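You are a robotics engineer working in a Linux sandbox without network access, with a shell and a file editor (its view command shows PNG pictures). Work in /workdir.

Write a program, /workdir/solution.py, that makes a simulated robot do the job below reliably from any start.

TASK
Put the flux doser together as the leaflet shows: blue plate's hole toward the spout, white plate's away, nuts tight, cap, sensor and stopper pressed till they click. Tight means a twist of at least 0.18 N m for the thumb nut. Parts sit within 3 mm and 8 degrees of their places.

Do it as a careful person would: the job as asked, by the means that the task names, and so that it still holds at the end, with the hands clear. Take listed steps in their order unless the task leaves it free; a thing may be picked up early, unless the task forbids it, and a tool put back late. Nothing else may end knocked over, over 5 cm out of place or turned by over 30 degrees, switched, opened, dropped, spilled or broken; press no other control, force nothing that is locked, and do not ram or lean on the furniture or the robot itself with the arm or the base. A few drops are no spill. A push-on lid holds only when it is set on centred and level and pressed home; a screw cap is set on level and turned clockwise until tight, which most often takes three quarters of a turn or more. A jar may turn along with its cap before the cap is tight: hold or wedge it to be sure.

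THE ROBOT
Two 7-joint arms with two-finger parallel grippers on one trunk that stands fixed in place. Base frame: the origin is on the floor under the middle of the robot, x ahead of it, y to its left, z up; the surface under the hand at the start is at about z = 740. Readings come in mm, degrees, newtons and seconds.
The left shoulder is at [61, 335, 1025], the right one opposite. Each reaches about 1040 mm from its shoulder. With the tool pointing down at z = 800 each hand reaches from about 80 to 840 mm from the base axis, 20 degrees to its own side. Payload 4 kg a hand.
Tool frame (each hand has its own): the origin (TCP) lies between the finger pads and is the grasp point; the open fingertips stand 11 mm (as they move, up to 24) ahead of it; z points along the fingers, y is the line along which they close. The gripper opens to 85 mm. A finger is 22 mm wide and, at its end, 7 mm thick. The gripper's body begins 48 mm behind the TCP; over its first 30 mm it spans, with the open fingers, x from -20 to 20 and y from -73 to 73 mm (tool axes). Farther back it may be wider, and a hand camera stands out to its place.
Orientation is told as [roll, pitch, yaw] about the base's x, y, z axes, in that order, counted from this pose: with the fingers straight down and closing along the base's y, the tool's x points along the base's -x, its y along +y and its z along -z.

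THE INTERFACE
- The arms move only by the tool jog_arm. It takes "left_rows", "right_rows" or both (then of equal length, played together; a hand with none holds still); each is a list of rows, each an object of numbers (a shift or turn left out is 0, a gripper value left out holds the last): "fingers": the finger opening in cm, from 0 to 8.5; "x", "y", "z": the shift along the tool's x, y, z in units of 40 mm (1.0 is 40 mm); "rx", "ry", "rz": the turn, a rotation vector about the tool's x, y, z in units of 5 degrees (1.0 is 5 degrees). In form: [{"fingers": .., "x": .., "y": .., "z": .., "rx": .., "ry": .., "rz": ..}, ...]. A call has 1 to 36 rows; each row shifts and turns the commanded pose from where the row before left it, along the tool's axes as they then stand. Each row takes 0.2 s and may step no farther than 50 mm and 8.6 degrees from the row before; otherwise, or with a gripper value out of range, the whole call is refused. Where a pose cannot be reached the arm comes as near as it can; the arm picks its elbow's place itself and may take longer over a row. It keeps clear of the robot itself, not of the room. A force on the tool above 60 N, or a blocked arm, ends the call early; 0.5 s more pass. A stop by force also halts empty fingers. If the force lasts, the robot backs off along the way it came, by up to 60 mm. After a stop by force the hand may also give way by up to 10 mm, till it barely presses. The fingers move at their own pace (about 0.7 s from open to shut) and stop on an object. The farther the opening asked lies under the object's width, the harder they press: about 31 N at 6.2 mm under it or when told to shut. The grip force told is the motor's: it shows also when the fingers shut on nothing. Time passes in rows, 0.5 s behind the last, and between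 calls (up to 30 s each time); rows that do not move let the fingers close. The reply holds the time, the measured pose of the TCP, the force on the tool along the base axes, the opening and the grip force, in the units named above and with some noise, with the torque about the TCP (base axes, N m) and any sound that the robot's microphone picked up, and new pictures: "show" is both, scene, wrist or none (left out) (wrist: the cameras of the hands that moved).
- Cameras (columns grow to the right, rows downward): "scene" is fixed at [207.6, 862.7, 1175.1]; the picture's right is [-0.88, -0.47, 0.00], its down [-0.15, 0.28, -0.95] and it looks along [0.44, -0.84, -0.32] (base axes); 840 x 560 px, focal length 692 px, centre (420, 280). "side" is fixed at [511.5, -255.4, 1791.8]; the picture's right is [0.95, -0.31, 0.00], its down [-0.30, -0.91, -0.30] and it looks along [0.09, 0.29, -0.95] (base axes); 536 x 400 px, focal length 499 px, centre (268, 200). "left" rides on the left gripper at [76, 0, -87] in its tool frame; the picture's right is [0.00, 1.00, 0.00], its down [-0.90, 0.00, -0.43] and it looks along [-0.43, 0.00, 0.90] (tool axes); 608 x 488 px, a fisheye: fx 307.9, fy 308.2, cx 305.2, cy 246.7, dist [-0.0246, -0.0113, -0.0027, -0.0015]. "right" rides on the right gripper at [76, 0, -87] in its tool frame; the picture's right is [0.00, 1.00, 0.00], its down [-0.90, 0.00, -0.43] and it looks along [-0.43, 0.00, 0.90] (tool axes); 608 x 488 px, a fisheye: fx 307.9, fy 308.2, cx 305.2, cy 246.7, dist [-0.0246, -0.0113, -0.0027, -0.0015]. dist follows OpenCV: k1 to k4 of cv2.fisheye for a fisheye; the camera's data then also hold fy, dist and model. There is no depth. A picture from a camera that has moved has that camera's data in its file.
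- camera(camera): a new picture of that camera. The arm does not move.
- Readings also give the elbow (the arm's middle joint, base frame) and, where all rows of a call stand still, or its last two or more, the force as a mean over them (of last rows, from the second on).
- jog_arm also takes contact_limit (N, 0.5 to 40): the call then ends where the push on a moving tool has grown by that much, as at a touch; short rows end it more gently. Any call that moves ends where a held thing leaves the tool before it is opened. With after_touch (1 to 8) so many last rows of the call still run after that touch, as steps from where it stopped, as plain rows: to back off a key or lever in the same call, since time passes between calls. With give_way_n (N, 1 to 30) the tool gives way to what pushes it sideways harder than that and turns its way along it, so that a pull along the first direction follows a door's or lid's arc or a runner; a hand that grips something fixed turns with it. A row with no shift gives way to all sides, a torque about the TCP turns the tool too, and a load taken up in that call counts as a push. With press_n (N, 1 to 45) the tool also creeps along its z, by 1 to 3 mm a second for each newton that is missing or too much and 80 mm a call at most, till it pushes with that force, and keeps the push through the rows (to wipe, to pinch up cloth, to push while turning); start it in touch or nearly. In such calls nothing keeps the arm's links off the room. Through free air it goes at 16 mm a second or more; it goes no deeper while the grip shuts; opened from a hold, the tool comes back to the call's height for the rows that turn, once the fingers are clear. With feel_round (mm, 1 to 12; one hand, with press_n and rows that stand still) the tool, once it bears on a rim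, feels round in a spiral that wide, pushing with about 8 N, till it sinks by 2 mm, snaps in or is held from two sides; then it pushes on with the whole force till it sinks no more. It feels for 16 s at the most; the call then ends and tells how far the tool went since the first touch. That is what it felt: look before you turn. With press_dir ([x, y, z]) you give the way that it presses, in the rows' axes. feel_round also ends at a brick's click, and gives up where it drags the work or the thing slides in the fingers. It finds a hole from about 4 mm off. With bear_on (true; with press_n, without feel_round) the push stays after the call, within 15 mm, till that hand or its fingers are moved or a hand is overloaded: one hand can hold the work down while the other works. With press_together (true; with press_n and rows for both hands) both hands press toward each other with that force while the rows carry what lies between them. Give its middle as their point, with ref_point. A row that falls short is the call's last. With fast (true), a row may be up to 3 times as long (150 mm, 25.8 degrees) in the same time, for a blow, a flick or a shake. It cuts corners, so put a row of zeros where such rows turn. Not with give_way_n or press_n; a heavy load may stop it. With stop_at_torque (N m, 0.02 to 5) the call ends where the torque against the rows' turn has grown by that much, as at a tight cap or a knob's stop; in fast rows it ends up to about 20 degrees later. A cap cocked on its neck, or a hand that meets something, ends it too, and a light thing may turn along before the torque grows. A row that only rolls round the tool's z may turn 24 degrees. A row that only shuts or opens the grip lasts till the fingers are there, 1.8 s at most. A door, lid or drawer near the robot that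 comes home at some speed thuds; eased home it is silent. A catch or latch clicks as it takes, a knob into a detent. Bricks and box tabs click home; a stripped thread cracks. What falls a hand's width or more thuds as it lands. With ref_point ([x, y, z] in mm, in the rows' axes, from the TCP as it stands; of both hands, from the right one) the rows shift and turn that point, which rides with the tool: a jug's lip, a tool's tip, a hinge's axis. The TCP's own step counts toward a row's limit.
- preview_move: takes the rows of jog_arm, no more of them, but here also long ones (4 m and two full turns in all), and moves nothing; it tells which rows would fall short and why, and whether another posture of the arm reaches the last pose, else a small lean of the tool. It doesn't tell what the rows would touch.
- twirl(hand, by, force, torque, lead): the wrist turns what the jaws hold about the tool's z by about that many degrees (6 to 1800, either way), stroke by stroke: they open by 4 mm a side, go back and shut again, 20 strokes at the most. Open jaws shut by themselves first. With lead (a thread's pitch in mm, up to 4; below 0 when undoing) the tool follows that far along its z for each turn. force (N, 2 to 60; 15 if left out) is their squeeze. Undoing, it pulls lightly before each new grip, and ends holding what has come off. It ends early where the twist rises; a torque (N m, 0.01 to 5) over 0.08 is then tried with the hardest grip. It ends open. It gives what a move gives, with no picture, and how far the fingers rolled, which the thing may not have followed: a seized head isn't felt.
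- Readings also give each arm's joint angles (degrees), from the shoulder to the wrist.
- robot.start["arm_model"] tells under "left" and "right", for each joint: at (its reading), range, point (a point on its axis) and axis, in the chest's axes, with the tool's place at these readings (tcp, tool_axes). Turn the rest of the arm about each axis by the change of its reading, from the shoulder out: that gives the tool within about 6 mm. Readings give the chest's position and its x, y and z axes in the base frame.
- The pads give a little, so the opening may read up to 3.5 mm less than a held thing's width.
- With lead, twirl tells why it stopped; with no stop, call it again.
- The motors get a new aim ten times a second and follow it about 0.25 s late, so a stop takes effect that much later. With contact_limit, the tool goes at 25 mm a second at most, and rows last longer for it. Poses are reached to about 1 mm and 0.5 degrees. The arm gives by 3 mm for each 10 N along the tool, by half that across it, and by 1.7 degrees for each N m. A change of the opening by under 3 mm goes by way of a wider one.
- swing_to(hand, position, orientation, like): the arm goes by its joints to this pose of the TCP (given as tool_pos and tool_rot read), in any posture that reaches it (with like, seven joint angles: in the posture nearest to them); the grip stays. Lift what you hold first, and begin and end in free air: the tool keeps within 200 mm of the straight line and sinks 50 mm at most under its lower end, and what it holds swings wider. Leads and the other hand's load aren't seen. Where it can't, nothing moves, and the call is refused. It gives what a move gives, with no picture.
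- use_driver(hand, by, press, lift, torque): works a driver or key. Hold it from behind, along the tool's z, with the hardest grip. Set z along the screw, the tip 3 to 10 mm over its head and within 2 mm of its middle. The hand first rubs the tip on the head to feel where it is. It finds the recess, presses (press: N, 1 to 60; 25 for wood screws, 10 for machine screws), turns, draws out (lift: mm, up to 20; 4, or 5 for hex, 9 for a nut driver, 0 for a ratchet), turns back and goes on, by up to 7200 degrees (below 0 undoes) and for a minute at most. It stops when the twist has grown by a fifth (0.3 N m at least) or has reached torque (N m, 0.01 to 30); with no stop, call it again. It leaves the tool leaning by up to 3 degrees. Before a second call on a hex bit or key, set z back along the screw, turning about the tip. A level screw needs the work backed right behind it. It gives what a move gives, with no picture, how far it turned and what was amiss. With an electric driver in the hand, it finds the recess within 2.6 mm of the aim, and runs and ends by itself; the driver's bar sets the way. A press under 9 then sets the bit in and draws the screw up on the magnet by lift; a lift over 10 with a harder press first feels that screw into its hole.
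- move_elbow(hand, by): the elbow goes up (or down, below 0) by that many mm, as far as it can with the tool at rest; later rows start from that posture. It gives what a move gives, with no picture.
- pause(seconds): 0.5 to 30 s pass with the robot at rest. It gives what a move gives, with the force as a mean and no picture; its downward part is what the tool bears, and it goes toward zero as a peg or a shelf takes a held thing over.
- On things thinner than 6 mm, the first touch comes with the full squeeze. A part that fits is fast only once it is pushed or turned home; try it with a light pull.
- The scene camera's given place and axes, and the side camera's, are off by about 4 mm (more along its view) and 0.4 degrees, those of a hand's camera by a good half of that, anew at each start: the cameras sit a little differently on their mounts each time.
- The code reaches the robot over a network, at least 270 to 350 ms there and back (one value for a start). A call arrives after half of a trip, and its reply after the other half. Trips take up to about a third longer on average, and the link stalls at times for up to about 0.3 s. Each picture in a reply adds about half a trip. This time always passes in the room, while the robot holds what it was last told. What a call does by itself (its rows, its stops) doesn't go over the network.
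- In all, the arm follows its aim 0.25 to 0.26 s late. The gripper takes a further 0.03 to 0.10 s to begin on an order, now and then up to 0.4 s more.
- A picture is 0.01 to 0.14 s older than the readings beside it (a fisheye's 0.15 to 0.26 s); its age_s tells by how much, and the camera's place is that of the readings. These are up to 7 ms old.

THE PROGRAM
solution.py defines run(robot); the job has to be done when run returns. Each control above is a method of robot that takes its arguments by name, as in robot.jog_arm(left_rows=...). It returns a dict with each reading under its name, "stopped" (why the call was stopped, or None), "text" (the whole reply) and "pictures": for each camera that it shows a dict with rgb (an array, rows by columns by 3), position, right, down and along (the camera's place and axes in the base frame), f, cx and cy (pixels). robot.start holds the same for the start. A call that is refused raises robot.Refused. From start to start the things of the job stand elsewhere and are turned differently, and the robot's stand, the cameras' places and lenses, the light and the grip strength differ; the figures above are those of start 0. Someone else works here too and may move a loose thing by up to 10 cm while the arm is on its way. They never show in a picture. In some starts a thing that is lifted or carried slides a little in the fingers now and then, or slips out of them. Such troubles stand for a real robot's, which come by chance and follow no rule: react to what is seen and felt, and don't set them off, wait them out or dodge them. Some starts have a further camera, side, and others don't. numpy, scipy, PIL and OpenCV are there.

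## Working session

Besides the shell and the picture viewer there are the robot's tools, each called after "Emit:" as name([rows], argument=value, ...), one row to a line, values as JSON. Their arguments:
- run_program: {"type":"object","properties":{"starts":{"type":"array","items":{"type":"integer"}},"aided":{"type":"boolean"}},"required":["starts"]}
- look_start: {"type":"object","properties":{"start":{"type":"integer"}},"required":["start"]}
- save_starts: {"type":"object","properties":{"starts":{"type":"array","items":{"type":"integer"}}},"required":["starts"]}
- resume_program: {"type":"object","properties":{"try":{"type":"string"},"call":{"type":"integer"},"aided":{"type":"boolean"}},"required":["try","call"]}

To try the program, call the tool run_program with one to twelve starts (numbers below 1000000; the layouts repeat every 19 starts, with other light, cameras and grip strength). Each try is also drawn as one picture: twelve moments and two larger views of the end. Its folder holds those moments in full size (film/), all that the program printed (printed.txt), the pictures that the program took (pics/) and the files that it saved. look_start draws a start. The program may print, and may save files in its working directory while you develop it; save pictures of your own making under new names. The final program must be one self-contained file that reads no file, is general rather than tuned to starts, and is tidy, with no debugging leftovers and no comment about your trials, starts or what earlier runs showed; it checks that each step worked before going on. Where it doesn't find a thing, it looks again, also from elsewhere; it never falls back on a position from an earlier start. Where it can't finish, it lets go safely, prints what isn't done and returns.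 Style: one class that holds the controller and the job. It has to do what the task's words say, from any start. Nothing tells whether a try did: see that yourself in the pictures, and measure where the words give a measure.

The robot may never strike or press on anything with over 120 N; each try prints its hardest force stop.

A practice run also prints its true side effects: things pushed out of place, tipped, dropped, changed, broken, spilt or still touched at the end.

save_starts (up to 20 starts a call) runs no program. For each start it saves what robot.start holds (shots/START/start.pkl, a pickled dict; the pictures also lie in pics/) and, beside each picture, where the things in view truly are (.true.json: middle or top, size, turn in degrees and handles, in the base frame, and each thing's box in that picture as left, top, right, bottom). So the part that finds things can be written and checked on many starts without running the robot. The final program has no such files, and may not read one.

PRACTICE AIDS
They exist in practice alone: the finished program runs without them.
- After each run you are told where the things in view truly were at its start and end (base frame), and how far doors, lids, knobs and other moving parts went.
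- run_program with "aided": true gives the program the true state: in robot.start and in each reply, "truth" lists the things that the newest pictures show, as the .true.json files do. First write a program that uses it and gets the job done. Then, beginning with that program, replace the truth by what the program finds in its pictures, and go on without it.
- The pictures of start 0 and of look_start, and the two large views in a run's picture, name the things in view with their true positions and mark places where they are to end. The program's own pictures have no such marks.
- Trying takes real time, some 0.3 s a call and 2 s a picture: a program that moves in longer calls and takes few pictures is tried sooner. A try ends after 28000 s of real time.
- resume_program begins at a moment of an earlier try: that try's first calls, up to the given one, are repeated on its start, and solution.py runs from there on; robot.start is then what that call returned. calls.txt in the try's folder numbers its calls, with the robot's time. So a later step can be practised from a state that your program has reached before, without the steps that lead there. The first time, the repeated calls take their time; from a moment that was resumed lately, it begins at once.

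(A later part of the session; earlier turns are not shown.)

```bash
cd /workdir && cat src/d_find.py
```

```text
    # ---- Finding: maps of the table from above, searched for each part's colour and outline ----

    def plan_view(self, view, level, xs, ys, screens):
        """A picture redrawn as if it showed a level plane from above, and how much each cell counts."""
        points = np.stack(np.broadcast_arrays(xs[:, None], ys[None], TABLE + level), -1)
        image = cv2.remap(view.image, self.project(view, points).astype(np.float32), None, cv2.INTER_LINEAR)
        coarse = points[::3, ::3]
        seen = self.in_sight(view, coarse.reshape(-1, 3)).reshape(coarse.shape[:2]).astype(np.uint8)
        seen = cv2.erode(np.kron(seen, np.ones((3, 3), np.uint8))[:len(xs), :len(ys)], np.ones((7, 7)))
        if screens:
            seen &= self.in_sight(view, points.reshape(-1, 3), screens).reshape(seen.shape)
        ray = self.eye(view)[:3, 3] - points
        weight = seen * (ray[..., 2] / length(ray)) ** 6 * (300 / length(ray)) ** 2
        return image.astype(np.float32), weight.astype(np.float32)

    def table_colour(self, view):
        """The colour of the bare table in a picture."""
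        x, y, z = self.eye(view)[:3, 3]
        span = np.linspace(-1, 1, 60) * (z - TABLE)
        points = np.stack(np.broadcast_arrays(x + span[:, None], y + span[None], TABLE), -1).reshape(-1, 3)
        points = points[self.in_sight(view, points)]
        pixels = self.project(view, points).astype(int)
        colours = view.image[pixels[:, 1], pixels[:, 0]].astype(float) + 1
        logs = np.log(colours[::4])
        crowd = (length(logs[:, None] - logs[None]) < 0.15).sum(1) * (colours[::4].mean(1) < 190)
        return np.median(colours[length(np.log(colours) - logs[crowd.argmax()]) < 0.3], 0)

    def chart(self, views, level, xs, ys, screens):
        """Colours relative to the table's, and edge directions (at double angle), merged over the views."""
        total = np.zeros((len(xs), len(ys), 6), np.float32)
        for view in views:
            x, y, z = self.eye(view)[:3, 3]
            rows, columns = (np.flatnonzero(np.abs(axis - middle) < 1.3 * (z - TABLE) + 40)
                             for axis, middle in ((xs, x), (ys, y)))
            if min(len(rows), len(columns)) < 8:
                continue
            image, weight = self.plan_view(view, level, xs[rows], ys[columns], screens)
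            image /= self.grey[view.hand].astype(np.float32)
            dx, dy = (cv2.Sobel(np.sqrt(image), -1, *order, scale=1 / 8) for order in ((0, 1), (1, 0)))
            tensor = np.stack([(dx * dx - dy * dy).sum(2), (2 * dx * dy).sum(2)], -1)
            energy = (dx * dx + dy * dy).sum(2)
            tensor /= (0.5 * energy + cv2.GaussianBlur(energy, (0, 0), 2.5) + 0.012 ** 2)[..., None]
            total[rows[0]:rows[-1] + 1, columns[0]:columns[-1] + 1] += (
                np.dstack([image, tensor, np.ones_like(weight)]) * weight[..., None])
        seen = total[..., 5] > 1e-3
        merged = total[..., :5] / np.maximum(total[..., 5:], 1e-3)
        return np.where(seen[..., None], merged[..., :3], 1), merged[..., 3:], seen

    def charts(self, views, xs, ys, floor=0, screens=()):
        """The charts on which to look for a part that rests this high over the table."""
        return {level: self.chart(views, floor + level, xs, ys, screens) for level in LEVELS}

    @staticmethod
    def has_colour(colours, name):
        """Which of these colours (relative to the table's) go by that name."""
        colours = np.asarray(colours, np.float32)
        hsv = cv2.cvtColor(colours.reshape(1, -1, 3), cv2.COLOR_RGB2HSV).reshape(colours.shape)
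        hue, tolerance, saturation, value, _ = COLOURS[name]
        return ((np.abs(wrap(hsv[..., 0] - hue)) <= tolerance)
                & (hsv[..., 1] >= saturation[0]) & (hsv[..., 1] <= saturation[1])
                & (hsv[..., 2] >= value[0]) & (hsv[..., 2] <= value[1]))

    def solids_of(self, name):
        return self.assembly() if name == 'drive' else PARTS[name].solids

    def screens(self, name):
        """What may cover a loose part in a picture."""
        return [] if self.drive is None or name == 'drive' else [(self.assembly(), self.drive)]

    def rest_of(self, name, tilt):
        """A part's pose when it rests on the table at this tilt, with its middle over the origin."""
        if not tilt:
            return pose_of((0, 0, TABLE))
        part = PARTS[name]
        pose = pose_of(turn=(0, tilt, 0)) @ spin(-part.holds[0][2]) @ pose_of((0, 0, -height_of(name) / 2))
        points = np.vstack([self.surface(part.solids, 1), (0, 0, height_of(name))])
        return raised(pose, TABLE - carry(pose, points)[:, 2].min())

    def candidates(self, name, tilt, charts, xs, ys, count):
        """The likeliest poses on the charts of a part that rests at this tilt."""
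        part, rest = PARTS[name], self.rest_of(name, tilt)
        points, directions = self.outline(self.solids_of(name), carry(inverse(rest), (0, 0, 5000)), CELL)
        points, directions = carry(raised(rest, -TABLE), points), directions @ rest[:3, :3].T
        low = points[:, 2] < max(LEVELS) + 10
        points, directions = points[low], directions[low]
        levels = np.array(LEVELS)[np.abs(points[:, 2:] - LEVELS).argmin(1)]
        radius = length(points[:, :2]).max()
        size = [fft.next_fast_len(len(axis) + int(radius / CELL) + 2) for axis in (xs, ys)]
        fields = {level: fft.fft2(cv2.GaussianBlur(charts[level][1], (0, 0), 0.7) @ np.complex64([1, 1j]), size)
                  for level in set(levels)}
        period = 360 if tilt % 180 or name == 'holder' else min(part.symmetry, 180)
        yaws = np.arange(0, period or 1, 240 / radius)
        scores = np.zeros((len(yaws), len(xs), len(ys)), np.float32)
        for score, yaw in zip(scores, yaws):
            cells = np.rint(carry(spin(yaw), points)[:, :2] / CELL).astype(int)
            phase = np.exp(2j * np.radians(heading(directions.T) + yaw + 90)) / len(points)
            product = 0
            for level, field in fields.items():
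                kernel = np.zeros(size, np.complex64)
                np.add.at(kernel, tuple(cells.T), phase * (levels == level))
                product = product + field * fft.fft2(kernel).conj()
            score[:] = fft.ifft2(product).real[:len(xs), :len(ys)]
        colours = charts[30 if name == 'sensor' and not tilt else np.sort(levels)[len(levels) // 2]][0]
        coloured = cv2.GaussianBlur(self.has_colour(colours, part.colour).astype(np.float32), (0, 0),
                                    radius / CELL / 2.5 + 0.8)
        merit = scores.max(0) * np.minimum(coloured / {'grey': 0.8, 'clear': 1}.get(part.colour, 0.2), 1) ** 2
        peaks = np.argwhere((merit == cv2.dilate(merit, np.ones((9, 9)))) & (merit > 0.04))
        peaks = sorted(peaks, key=lambda peak: -merit[tuple(peak)])[:count]
        return [pose_of((xs[i], ys[j], 0), (0, 0, yaws[scores[:, i, j].argmax()])) @ rest for i, j in peaks]

    def best_views(self, views, pose, count=3):
        """The views that show a place from nearest."""
        middle = carry(pose, [(0, 0, 15)])
        showing = [view for view in views if self.in_sight(view, middle)[0]]
        return sorted(showing, key=lambda view: length((self.eye(view)[:3, 3] - middle[0]) * (2, 2, 1)))[:count]

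    def colour_share(self, name, views, pose):
        """The share of a part's surface that shows its colour, if it has that pose."""
        part = PARTS[name]
        points = self.surface(part.solids, 3)
        if name == 'sensor':
            points = points[(points[:, 2] > 20) & (points[:, 2] < 43)]
        for form, x, y, half_x, _, low, high in part.solids:
            if low == high and form != 'seam':
                points = points[length(points[:, :2] - (x, y)) > half_x + 1]
        found = [np.zeros(0)]
        for view in views:
            showing = carry(pose, points[~self.hidden(part.solids, points, carry(inverse(pose), self.eye(view)[:3, 3]))])
            pixels = np.rint(self.project(view, showing[self.in_sight(view, showing, self.screens(name))])).astype(int)
            if len(pixels):
                found.append(self.has_colour(view.image[pixels[:, 1], pixels[:, 0]] / self.grey[view.hand], part.colour))
        return np.concatenate(found).sum() / max(1, sum(map(len, found)))

    @staticmethod
    def surface(solids, step):
        """Points all over the solids' faces."""
        found = []
        for form, x, y, half_x, half_y, low, high in solids:
            if high > low:
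                axes = [np.linspace(-1, 1, int(2 * half / step) + 2) for half in (half_x, half_y, (high - low) / 2)]
                grid = np.stack(np.meshgrid(*axes), -1).reshape(-1, 3)
                grid = grid[np.abs(grid[:, :2] if form == 'glass' else grid).max(1) == 1]
                if form != 'box':
                    grid[:, :2] *= (np.abs(grid[:, :2]).max(1) / (length(grid[:, :2]) + 1e-9))[:, None]
                found.append(grid * (half_x, half_y, (high - low) / 2) + (x, y, (low + high) / 2))
        return np.vstack(found)

    def rate(self, name, views, pose, share):
        """How well a pose agrees with the pictures: the share of its outline, cut if it is off-colour or hidden."""
        part = PARTS[name]
        points = carry(pose, self.surface(part.solids, 8))
        showing = np.mean([self.in_sight(view, points, self.screens(name)).mean() for view in views] or 0)
        return share * min(1, self.colour_share(name, views, pose) / COLOURS[part.colour][4]) ** 2 * min(1, showing / 0.4)

    def examine(self, name, views, pose, scatter=0):
        """Fits a part near this pose, at its height and tilt; returns the pose and how well it agrees.

        If it agrees poorly, the fit is also tried from guesses that lie off by the scatter.
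        """
        part, solids = PARTS[name], self.solids_of(name)
        views, lying = self.best_views(views, pose), is_lying(pose)
        spread = (4, 4, 0, 0, 0, 10 if lying else 6 if part.symmetry else 0)
        fit = partial(self.fit, solids, views, spread=spread, axes=np.eye(4), screens=self.screens(name))
        best = fit(pose)
        if scatter and best[1] < 0.72:
            best = best_of([best] + [fit(shift @ pose) for shift in around(scatter)])
        if part.symmetry == 360:
            ways = [self.fit(part.solids[-1:], views, way, (0.7, 0.7, 0, 0, 0, 0), (2.5, 1.5), screens=[(solids, way)])
                    for way in (best[0], best[0] @ spin(180))]
            best = fit(best_of(ways)[0], reaches=(4, 2.5, 1.5))
        if lying:
            best = best_of([best] + [fit(turned(name, best[0], (0, 0, yaw))) for yaw in (90, 180, 270)])
        return best[0], self.rate(name, views, *best)

    def examine_freely(self, name, views, pose):
        """Like examine, for a part that may lean on something."""
        views = self.best_views(views, pose, 4)
        pose, share = self.fit(PARTS[name].solids, views, pose, (6, 6, 6, 10, 10, 10), (9, 6, 4, 2.5, 1.5),
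                               screens=self.screens(name))
        if not PARTS[name].symmetry:
            pose = pose @ spin(heading(-pose[2]))
        return pose, self.rate(name, views, pose, share)

    def detect(self, name, tilt, views, charts, xs, ys):
        """The best pose in a region for a part that rests at this tilt, and its score."""
        found = []
        for pose in self.candidates(name, tilt, charts, xs, ys, 60):
            if len(found) < 6 and not self.taken(pose, name):
                found.append(self.examine(name, views, pose))
                if found[-1][1] > SURE and not tilt:
                    break
        return best_of(found)

    def locate(self, names, views, xs, ys, least=LIKELY):
        """Looks for these parts, upright, within a region of the table and notes where they are."""
        charts = self.charts(views, xs, ys)
        for name in names:
            self.loose.pop(name, None)
        for name in sorted(names, key=lambda name: name == 'barrel'):
            pose, score = self.detect(name, 0, views, charts, xs, ys)
            if score > least:
                self.loose[name] = pose
        return charts

    def detect_resting(self, name, tilts, views, xs, ys):
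        """Like detect, for a part that rests at any of these tilts."""
        charts = self.charts(views, xs, ys)
        found = [self.detect(name, tilt, views, charts, xs, ys) for tilt in tilts]
        return best_of([(pose, score - 0.05 * bool(tilt)) for tilt, (pose, score) in zip(tilts, found)])

    def detect_stray(self, name, views):
        """Like detect, for a part that has fallen into its place, onto the drive or against it."""
        part, grid, dice = PARTS[name], grid_around(self.drive, 150), np.random.default_rng(self.troubles)
        tumbles = name in TUMBLES and part.colour not in PLAIN
        guesses = [raised(self.seat_of(name), height) for height in range(0, part.entry, 7)]
        for floor in (0, LEDGE, max(solid[6] for solid in self.assembly() if solid[3] > 30)):
            charts = self.charts(views, *grid, floor, self.screens(name))
            for tilt in resting_tilts(name) if tumbles else (0,):
                poses = self.candidates(name, tilt, charts, *grid, 30)
                guesses += [raised(pose, floor) for pose in poses if self.is_at_drive(pose) and not self.is_decoy(pose)][:4]
        ends = np.outer((0, height_of(name)), (0, 0, 1))
        found, polished = [self.examine_freely(name, views, pose) for pose in guesses], []
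        while found and len(polished) < 4:
            best = best_of(found)
            found = [other for other in found if length(carry(other[0], ends) - carry(best[0], ends)).max() > 14]
            for turn in [12, 70 if tumbles else 12] * 12:
                guess = turned(name, best[0], dice.normal(0, turn, 3))
                guess[:3, 3] += dice.normal(0, 2 + part.solids[0][3] / 8, 3)
                best = best_of([best, self.examine_freely(name, views, guess)])
            polished.append(best)
        self.ranking = [polished]
        pose, score = best_of(polished)
        if is_standing(pose):
            pose = pose_of((*pose[:2, 3], TABLE), (0, 0, heading(pose[:, 0])))
        return pose, score - 0.1

    def is_at_drive(self, pose):
        return length(pose[:2, 3] - self.drive[:2, 3]) < 125

    def is_decoy(self, pose):
        return sum(length(pose[:2, 3] - other[:2, 3]) < 8 for other in self.decoys) > 1

    def taken(self, pose, name):
        """Whether a place is out of reach, holds another thing, or has twice proved not to hold the part."""
        middle = carry(pose, (0, 0, height_of(name) / 2))[:2]
        others = np.vstack([self.known_points(name), self.clutter if tilt_of(pose) > 5 else self.clutter[:0]])
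        gap = 20 if is_lying(pose) and PARTS[name].colour in PLAIN else 7
        return (length(np.abs(middle) - SHOULDER[:2]) > 900 or (length(others[:, :2] - middle) < gap).any()
                or self.is_decoy(pose))

    def map_clutter(self, chart, xs, ys):
        """Notes what else is on the table: low things, and leaflets that lean back from their front edge."""
        colours, _, seen = chart
        grid = np.stack(np.broadcast_arrays(xs[:, None], ys[None], TABLE + 20), -1)
        distance = cKDTree(self.known_points()[:, :2]).query(grid[..., :2], distance_upper_bound=30)[0]
        odd = ((np.abs(np.log(colours + 1e-3)).max(2) > 0.3) | ~seen) & (distance > 25)
        self.clutter = grid[::3, ::3][odd[::3, ::3]]
        paper = colours.mean(2) * (self.has_colour(colours, 'white') & (distance > 10))
        front = (np.roll(paper, -3, 0) > 1.3 * np.roll(colours.mean(2), 4, 0)).astype(np.uint8)
        front[(xs < 550) | (xs > xs[-8])] = 0
        front = cv2.morphologyEx(front, cv2.MORPH_OPEN, np.ones((1, 41), np.uint8)) > 0
        feet = grid[:, ::4][(front & ~np.roll(front, 1, 0))[:, ::4]] - (-4, 0, 20)
        self.leaflet = (feet[:, None] + np.outer(np.arange(0, 270, 9), (0.55, 0, 1))).reshape(-1, 3)
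```

```bash
cd /workdir && cat src/e_move.py src/f_plan.py
```

```text
    # ---- Moving ----

    def read(self, reply):
        self.heard += reply['text']
        for hand in SIDES:
            if f'{hand}_tool_pos' in reply:
                tool = pose_of(reply[f'{hand}_tool_pos'])
                tool[:3, :3] = Rotation.from_euler('xyz', reply[f'{hand}_tool_rot'], degrees=True).as_matrix()
                self.tool[hand] = tool @ DOWN
                self.opening[hand] = reply[f'{hand}_width']
                self.joints[hand] = reply[f'{hand}_joint angles']
                self.force[hand] = np.array(reply[f'{hand}_contact_force'], float)
        return reply

    def look(self, hand):
        picture = self.read(self.robot.camera(camera=hand))['pictures'][hand]
        return self.view_of(hand, picture, self.tool[hand], self.opening[hand])

    def reset_goal(self, hand):
        """Takes the tool's measured pose for its commanded one, which the robot doesn't tell."""
        self.goal[hand], self.doubt[hand] = self.tool[hand], 1

    def is_at(self, hand, pose):
        miss = inverse(self.tool[hand]) @ pose
        return length(miss[:3, 3]) < 9 and length(turn_of(miss)) < 4

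    def update_goal(self, hand, rows):
        """Carries the commanded pose along the rows; returns whether the tool has followed them."""
        for row in rows:
            values = np.array([row.get(key, 0) for key in ROW_KEYS])
            self.goal[hand] = self.goal[hand] @ pose_of(40 * values[:3], 5 * values[3:])
        if not self.is_at(hand, self.goal[hand]):
            self.fell_short.add(hand)
            return False
        if length(self.force[hand]) < 2.5:
            # A tool in free air shows the commanded pose, but for backlash.
            self.goal[hand] = blend(self.goal[hand], self.tool[hand], self.doubt[hand])
            self.doubt[hand] = max(0.3, self.doubt[hand] / 2)
        return True

    def jog(self, hand, rows, **options):
        """Plays any number of rows, as far as the arm follows; returns what touch stopped them, or None."""
        for first in range(0, len(rows), 36):
            batch = [{key: float(value) for key, value in row.items()} for row in rows[first:first + 36]]
            stopped = self.read(self.robot.jog_arm(**{f'{hand}_rows': batch}, **options))['stopped']
            followed = not stopped and 'press_n' not in options and self.update_goal(hand, batch)
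            if not followed:
                self.reset_goal(hand)
            self.check_hold()
            if not followed:
                return stopped
        return None

    def check_hold(self):
        if self.held and self.opening[self.held.hand] < 8:
            lost, self.held = self.held, None
            self.trail.append(self.tool[lost.hand])
            raise RuntimeError(f'the {lost.name} slipped out of the fingers')

    def follow(self, hand, poses, step=45, opening=None, **options):
        """Sets the fingers if told to, then leads the tool through these poses, easing it in and out."""
        stations = [self.goal[hand]]
        for pose in poses:
            here = stations[-1]
            count = int(max(length(pose[:3, 3] - here[:3, 3]) / step, length(turn_of(inverse(here) @ pose)) / 8)) + 1
            stations += [blend(here, pose, (i + 1) / count) for i in range(count)]
        if not options:
            stations.insert(1, blend(*stations[:2], 0.3))
            stations.insert(-1, blend(*stations[-2:], 0.75))
        rows = [] if opening is None else [{'fingers': min(opening, 85) / 10}]
        return self.jog(hand, rows + list(map(row_between, stations, stations[1:])), **options)

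    def arrive(self, hand, poses, **options):
        """Like follow, for a way that has to be free."""
        if self.follow(hand, poses, **options) or not self.is_at(hand, poses[-1]):
            raise RuntimeError(f'the {hand} hand was held up on its way')

    def go_to_level(self, hand, level, **options):
        """Moves the tool straight up or down."""
        tool = self.tool[hand]
        return self.follow(hand, [self.within_reach(hand, raised(tool, level - tool[2, 3]))], **options)

    @staticmethod
    def wrist_offset(hand, tool):
        """From the shoulder to the wrist."""
        return tool[:3, 3] - WRIST * tool[:3, 2] - np.multiply(SHOULDER, (1, SIDES[hand], 1))

    def within_reach(self, hand, tool):
        """The pose, drawn level toward the shoulder as far as it is out of reach."""
        offset = self.wrist_offset(hand, tool)
        spare = np.sqrt(max(REACH ** 2 - offset[2] ** 2, 0)) / length(offset[:2]) - 1
        return pose_of((*(offset[:2] * min(spare, 0)), 0)) @ tool

    def wrist_angles(self, hand, tool):
        """The wrist's swing and bend, and its twist from one end of its range, with the elbow up."""
        offset = self.wrist_offset(hand, tool)
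        span = length(offset)
        corner = np.arccos(np.clip((FOREARM ** 2 + span ** 2 - UPPER_ARM ** 2) / (2 * FOREARM * span), -1, 1))
        forearm = Rotation.from_euler('ZY', (np.radians(heading(offset)), np.arccos(offset[2] / span) + corner))
        local = forearm.as_matrix().T @ tool[:3, :3]
        return heading(local[:, 2]), tilt_of(local), SIDES[hand] * (heading(local[2]) + 180) % 360

    def attitude(self, hand, tool):
        """The tool's lean (a rotation vector), its yaw, and that yaw counted like the wrist's twist."""
        axis = np.cross((0, 0, -1), tool[:3, 2])
        lean = axis / (length(axis) + 1e-12) * np.degrees(np.arctan2(length(axis), -tool[2, 2]))
        yaw = heading((pose_of(turn=-lean) @ tool)[:3, 1]) - 90
        swing, _, twist = self.wrist_angles(hand, tool)
        twist = twist if abs(swing) < 110 else 180
        return lean, yaw, twist + wrap(SIDES[hand] * (yaw - heading(self.wrist_offset(hand, tool))) - twist)

    def flying_level(self, tool, points):
        """The height at which a tool in this place and attitude clears the points with its wrist and its load."""
        def top(centre, radius):
            return points[length(points[:, :2] - centre[:2]) < radius, 2].max(initial=TABLE + 58)

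        hang = max(25, length(self.held.pose[:3, 3]) + 4 if self.held else 0)
        wrist = [top(tool[:3, 3] - back * tool[:3, 2], 75) + back * tool[2, 2] + 55 for back in (180, 280)]
        return max(top(tool[:3, 3], 125) + hang + 9, *wrist)

    def travel(self, hand, target, opening=None):
        """Goes to a pose over the top of everything in the way, turning the way that the wrist allows."""
        start, target = self.tool[hand], self.within_reach(hand, target)
        (lean, yaw, twist), (new_lean, _, new_twist) = self.attitude(hand, start), self.attitude(hand, target)
        twist += 360 * round((180 - self.joints[hand][6] - twist) / 360)
        if abs(wrap(new_twist - twist)) < 25 and -15 < twist + wrap(new_twist - twist) < 375:
            new_twist = twist + wrap(new_twist - twist)
        turn = (SIDES[hand] * (new_twist - twist)
                + wrap(heading(self.wrist_offset(hand, target)) - heading(self.wrist_offset(hand, start))))
        distance = length(target[:2, 3] - start[:2, 3])
        shares = np.linspace(0, 1, int(max(distance / 35, np.hypot(turn, length(new_lean - lean)) / 7.5)) + 2)
        path = [pose_of(start[:3, 3] + share * (target[:3, 3] - start[:3, 3]), lean + share * (new_lean - lean))
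                @ spin(yaw + share * turn) @ DOWN for share in shares]
        points = self.obstacles()
        needed = np.array([self.flying_level(pose, points) for pose in path])
        needed[0], needed[-1] = max(needed[0], start[2, 3]), max(needed[-1], target[2, 3])
        needed = np.minimum(np.maximum.accumulate(needed), np.maximum.accumulate(needed[::-1])[::-1])
        needed = (needed[None] - 28 * np.abs(np.arange(len(path))[:, None] - np.arange(len(path)))).max(1)
        path = [self.within_reach(hand, raised(pose, z - pose[2, 3])) for pose, z in zip(path, needed)]
        if distance < 12 and abs(turn) < 12:
            path = []
        if abs(self.opening[hand] - (opening or 0)) < 3:
            opening = None
        if path and path[-1][2, 3] > target[2, 3] + 15:
            self.arrive(hand, path, opening=opening)
            self.arrive(hand, [target], step=10, contact_limit=8)
        else:
            self.arrive(hand, path + [target], opening=opening)

    def swing_home(self, hand):
        side = SIDES[hand]
        self.read(self.robot.swing_to(hand=hand, position=[HOME[0], side * HOME[1], HOME[2]],
                                      orientation=[0, 0, side * 45], like=HOME_JOINTS))
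        self.reset_goal(hand)
        self.fell_short.discard(hand)
        self.check_hold()

    def is_cramped(self, hand):
        _, _, elbow, _, swing, bend, _ = self.joints[hand]
        return hand in self.fell_short or abs(elbow) > 65 or abs(swing) > 120 or bend < -5

    def park(self, hand):
        """Takes a hand out of the other's way and gives its arm the usual posture."""
        home = pose_of(np.multiply(HOME, (1, SIDES[hand], 1)), (0, 0, SIDES[hand] * 45)) @ DOWN
        if self.is_cramped(hand):
            self.go_to_level(hand, HOME[2] - 30)
        elif not self.is_at(hand, home):
            self.travel(hand, home)
        if self.is_cramped(hand) or np.abs(np.subtract(self.joints[hand], HOME_JOINTS)).max() > 30:
            self.swing_home(hand)

    def use(self, hand):
        """Makes room for this hand, and eases its arm."""
        for other in sorted(SIDES, key=lambda other: other == hand):
            if other != hand or self.is_cramped(hand):
                self.park(other)
        self.active = hand

    # ---- Planning grasps ----

    def assembly(self):
        """The drive with all that sits on it, as solids in the drive's frame."""
        return [(form, x + seat[0], y + seat[1], half_x, half_y, low + seat[2], high + seat[2])
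                for name in ['drive'] + self.built for seat in [PARTS[name].seat]
                for form, x, y, half_x, half_y, low, high in PARTS[name].solids]

    def known_points(self, but=None):
        """Points all over the loose parts and the drive, but for one of them; overhangs reach down to the table."""
        things = [(PARTS[name].solids, pose) for name, pose in self.loose.items() if name != but]
        if self.drive is not None and but != 'drive':
            overhangs = [(*solid[:5], 0, solid[5]) for solid in self.assembly() if solid[2] > 30 and solid[6] > solid[5]]
            things.append((self.assembly() + overhangs + [SPOUT], self.drive))
        return np.vstack([np.zeros((0, 3))] + [carry(pose, self.surface(solids, 6)) for solids, pose in things])

    def clearance(self, tool, opening, points):
        """How near the gripper comes to those of the points that stand above its fingertips."""
        floor = (tool @ pose_of((0, 0, self.fingertip(opening))))[2, 3] - 11 * abs(tool[2, 0])
        floor = TABLE if abs(tool[2, 0]) > 0.55 else floor
        near = length(points[:, :2] - (tool[:2, 3] - 150 * tool[:2, 2])) < 190 + 60 * abs(tool[2, 0])
        local = carry(inverse(tool), points[(points[:, 2] > floor) & near])
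        nearest = 30.0
        for form, x, y, half_x, half_y, low, high in self.gripper(opening) + CAMERA:
            outside = np.abs(local - (x, y, (low + high) / 2))
            if form == 'rod':
                outside[:, 0], outside[:, 1] = length(outside[:, :2]), 0
            outside -= (half_x, half_y, (high - low) / 2)
            nearest = (length(np.maximum(outside, 0)) + np.minimum(outside.max(1), 0)).min(initial=nearest)
        return nearest

    def body_height(self, tool):
        """How high the gripper's body and its camera stay over the table."""
        corners = [(x + side * half_x, 0, high) for _, x, _, half_x, _, _, high in self.gripper(85) + CAMERA
                   for side in (-1, 1) if high < -20]
        return carry(tool, corners)[:, 2].min() - TABLE

    def stance_cost(self, hand, tool, opening, points, headroom):
        """How awkward a tool pose is; infinite if it is out of reach or the gripper doesn't fit there."""
        offset = self.wrist_offset(hand, tool)
        stretch, steep = length(offset + (0, 0, headroom)), abs(tool[2, 0]) > 0.55
        if stretch > REACH or length(offset[:2]) < (330 if steep else 250):
            return np.inf
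        swing, bend, twist = self.wrist_angles(hand, tool)
        if abs(swing) > 100 or not 25 * steep < bend < 105:
            return np.inf
        room = min(self.clearance(tool, opening, points), self.body_height(tool) - 3)
        if room < 1:
            return np.inf
        twist = abs(twist - 180)
        return (max(0, stretch - 690) / 6 + twist / 100 + max(0, twist - (125 if steep else 150)) / 3
                + max(0, abs(swing) - 65) / 3 + max(0, bend - 90, 15 - bend) / 2 + 2 * max(0, 10 - room)
                + max(0, 10 - self.clearance(tool, opening, self.clutter)))

    def grips(self, name):
        """The ways to hold an upright part: the grip, the part's width there, and a cost."""
        found = []
        for x, y, yaw, width, tips in PARTS[name].holds:
            aside = 8 * (width == RING)
            for lean in LEANS:
                edge = pose_of((x, y, tips + (11 - aside) * np.sin(np.radians(lean))), (0, 0, yaw)) @ DOWN
                grip = edge @ pose_of(turn=(0, lean, 0)) @ pose_of((aside, 0, -self.fingertip(width)))
                found.append((grip, width, lean + np.hypot(x, y) / 10 + aside))
        return found

    def turning_grips(self, name, tilt, new_tilt):
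        """Like grips, for a tumbled part that is to rest at a new tilt: the tool leans one way, then the other."""
        _, width, low, high, floor = TUMBLES[name]
        rests = self.rest_of(name, tilt), self.rest_of(name, new_tilt)
        tips = np.mgrid[-12:13, 0:1, -8:17].reshape(3, -1).T
        corners = tips[:, None] + [(-11, 0, 0), (11, 0, 0)]
        found = []
        for yaw, lean in np.mgrid[0:360:180, -180:180:5].reshape(2, -1).T:
            frame = (pose_of((0, 0, (low + high) / 2), (0, 0, PARTS[name].holds[0][2] + yaw))
                     @ DOWN @ pose_of(turn=(0, lean, 0)))
            leans = np.array([heading([-tool[2, 2], tool[2, 0]]) for tool in (rest @ frame for rest in rests)])
            if leans.min() < -45 or leans.max() > 68:
                continue
            waist = carry(inverse(frame), np.outer(np.arange(low, high), (0, 0, 1))) - tips[:, None]
            covered = ((np.abs(waist[..., 0]) < 10) & (waist[..., 2] < -0.5) & (waist[..., 2] > -28)).sum(1)
            taking, leaving = (carry(rest @ frame, corners)[..., 2].min(1) - TABLE - 2 for rest in rests)
            costs = 2 * np.maximum(0, 16 - covered) + 2 * np.maximum(0, -leaving) + np.abs(tips[:, 0]) / 5
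            costs[(covered < 4) | (taking < 0) | (leaving < -6) | (carry(frame, corners)[..., 2].min(1) < floor)] = np.inf
            if costs.min() < np.inf:
                grip = frame @ pose_of(tips[costs.argmin()] - (0, 0, self.fingertip(width)))
                found.append((grip, width, costs.min() + (leans - 8) @ (leans - 8) / 200))
        return found

    @staticmethod
    def variants(name, pose):
        """All poses in which a part looks as it does in this one, and is gripped alike."""
        period = 360 if is_lying(pose) else PARTS[name].symmetry or 15
        return [pose @ spin(yaw) for yaw in range(0, 360, period)]

    def best_stance(self, hand, grip, opening, poses, points, headroom):
        return min(((self.stance_cost(hand, pose @ grip, opening, points, headroom), pose) for pose in poses),
                   key=lambda option: option[0])

    def seat_of(self, name):
        return self.drive @ pose_of(PARTS[name].seat)

    def nearer_hand(self, place):
        return min(SIDES, key=lambda hand: length(self.wrist_offset(hand, pose_of(place[:3, 3]) @ DOWN)))

    def obstacles(self, but=None):
        return np.vstack([self.known_points(but), self.leaflet])

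    def plan(self, name, pose):
        """The best grasp with which one hand can take a part from this pose to its seat, or None."""
        part, points = PARTS[name], self.obstacles(name)
        best = Grasp(np.inf, *[None] * 6)
        for grip, width, cost in sorted(self.grips(name), key=lambda option: option[2]) if is_standing(pose) else ():
            upright = -grip[2, 2] > np.cos(np.radians(1 if part.fastening == 'screw' else 10))
            for hand in SIDES if upright and cost < best.cost and width != RING else ():
                picking, start = self.best_stance(hand, grip, width + 18, self.variants(name, pose), points, 15)
                if cost + picking < best.cost:
                    placing, seat = self.best_stance(hand, grip, width + 10, self.variants(name, self.seat_of(name)),
                                                     points, part.entry + 10)
                    if cost + picking + placing < best.cost:
                        best = Grasp(cost + picking + placing, hand, grip, width, start, inverse(self.drive) @ seat, None)
        return best if best.hand else None

    def pick_options(self, name, pose, grips):
        """The grasps that are possible with these grips, the best first."""
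        points, options = self.obstacles(name), []
        for grip, width, cost in grips:
            for hand in SIDES:
                picking, start = self.best_stance(hand, grip, width + 18, self.variants(name, pose), points, 15)
                if picking < np.inf:
                    options.append(Grasp(cost + picking, hand, grip, width, start, None, None))
        return sorted(options, key=lambda option: option.cost)

    def free_place(self, name, grasp, tilt=0):
        """A pose on a bare spot of the table where a part in this grasp can be put, to be taken on from there."""
        points, rest = self.obstacles(name), self.rest_of(name, tilt)
        spots = np.mgrid[380:740:15, -300:301:15].reshape(2, -1).T
        radius = length(carry(rest, self.surface(PARTS[name].solids, 10))[:, :2]).max()
        room = cKDTree(np.vstack([points, self.clutter])[:, :2]).query(spots)[0] - radius
        stretches = [length(spots - np.multiply(SHOULDER[:2], (1, SIDES[hand])))
                     for hand in (grasp.hand, self.nearer_hand(self.seat_of(name)))]
        usable = (room > 15) & (np.max(stretches, 0) < 690)
        cost = length(spots - grasp.pose[:2, 3]) + 8 * np.maximum(0, (75 if tilt else 55) - room)
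        onward = self.turning_grips(name, tilt, next_tilt(tilt)) if tilt else None
        for spot in spots[usable][np.argsort(cost[usable])][:90:3]:
            poses = [pose_of((*spot, 0), (0, 0, yaw)) @ rest for yaw in range(0, 360, 15)]
            costs = np.array([self.stance_cost(grasp.hand, pose @ grasp.grip, grasp.width + 18, points, 60)
                              + abs(wrap(heading(pose[:, 1]) - heading(grasp.pose[:, 1]))) / 30 for pose in poses])
            if tilt:
                costs += [min([option.cost for option in self.pick_options(name, pose, onward)], default=np.inf)
                          if cost < 25 else np.inf for pose, cost in zip(poses, costs)]
            best = poses[costs.argmin()]
            if costs.min() < 90 if tilt else costs.min() < 25 and self.plan(name, best):
                return best
        return None

    def plan_relay(self, name, pose):
        """A grasp that takes a part to a better spot or brings it nearer to upright, or None."""
        tilt = min(resting_tilts(name), key=lambda tilt: abs(tilt - tilt_of(pose)))
        for new_tilt in (next_tilt(tilt), tilt) if tilt else (0,):
            grips = self.turning_grips(name, tilt, new_tilt) if tilt else self.grips(name)
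            for grasp in self.pick_options(name, pose, grips)[:4]:
                place = self.free_place(name, grasp, new_tilt)
                if place is not None:
                    return grasp._replace(place=place)
        return None

    def plan_drag(self, name, pose):
        """A way to drag a part into the open with the closed fingertips on its top, or None."""
        points, body = self.obstacles(name), carry(pose, self.surface(PARTS[name].solids, 4))
        if body[:, 2].min() > TABLE + 2 * LEDGE:
            return None
        others = cKDTree(np.vstack([points, self.clutter])[:, :2])
        if is_lying(pose):
            spots = np.outer((0.25, 0.5, 0.75), (0, 0, height_of(name)))
            ways = [pose[:2, 2], -pose[:2, 2]] if height_of(name) > 20 else [pose[:2, 1], -pose[:2, 1], pose[:2, 2], -pose[:2, 2]]
        else:
            spots = [(x, y, 0) for x, y in {hold[:2] for hold in PARTS[name].holds}]
            ways = [shift[:2, 3] for shift in around(1, 12)]
        shift = max((way * far for way in ways for far in (45, 80)), key=lambda shift: -length(shift) / 2 + sum(
            others.query(body[:, :2] + share * shift)[0].min() for share in (0.2, 0.5, 1)))
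        shift, options = pose_of((*shift, 0)), []
        leans = [np.zeros(3)] + [lean[:3, 3] for angle in (14, 28) for lean in around(angle, 8)]
        for spot, hand, yaw, lean in product(carry(pose, spots), SIDES, range(0, 360, 30), leans):
            top = body[length(body[:, :2] - spot[:2]) < 28, 2].max()
            tool = pose_of((*spot[:2], top), lean) @ spin(yaw) @ DOWN @ pose_of((0, 0, -self.fingertip(0)))
            cost = length(lean) / 3 + length(spot - body.mean(0)) / 5 + self.stance_cost(hand, tool, 0, points, 15)
            if cost < np.inf and self.stance_cost(hand, shift @ tool, 0, points, 15) < np.inf:
                options.append(Grasp(cost, hand, inverse(pose) @ tool, 0, pose, None, shift @ pose))
        return min(options, key=lambda option: option.cost, default=None)
```

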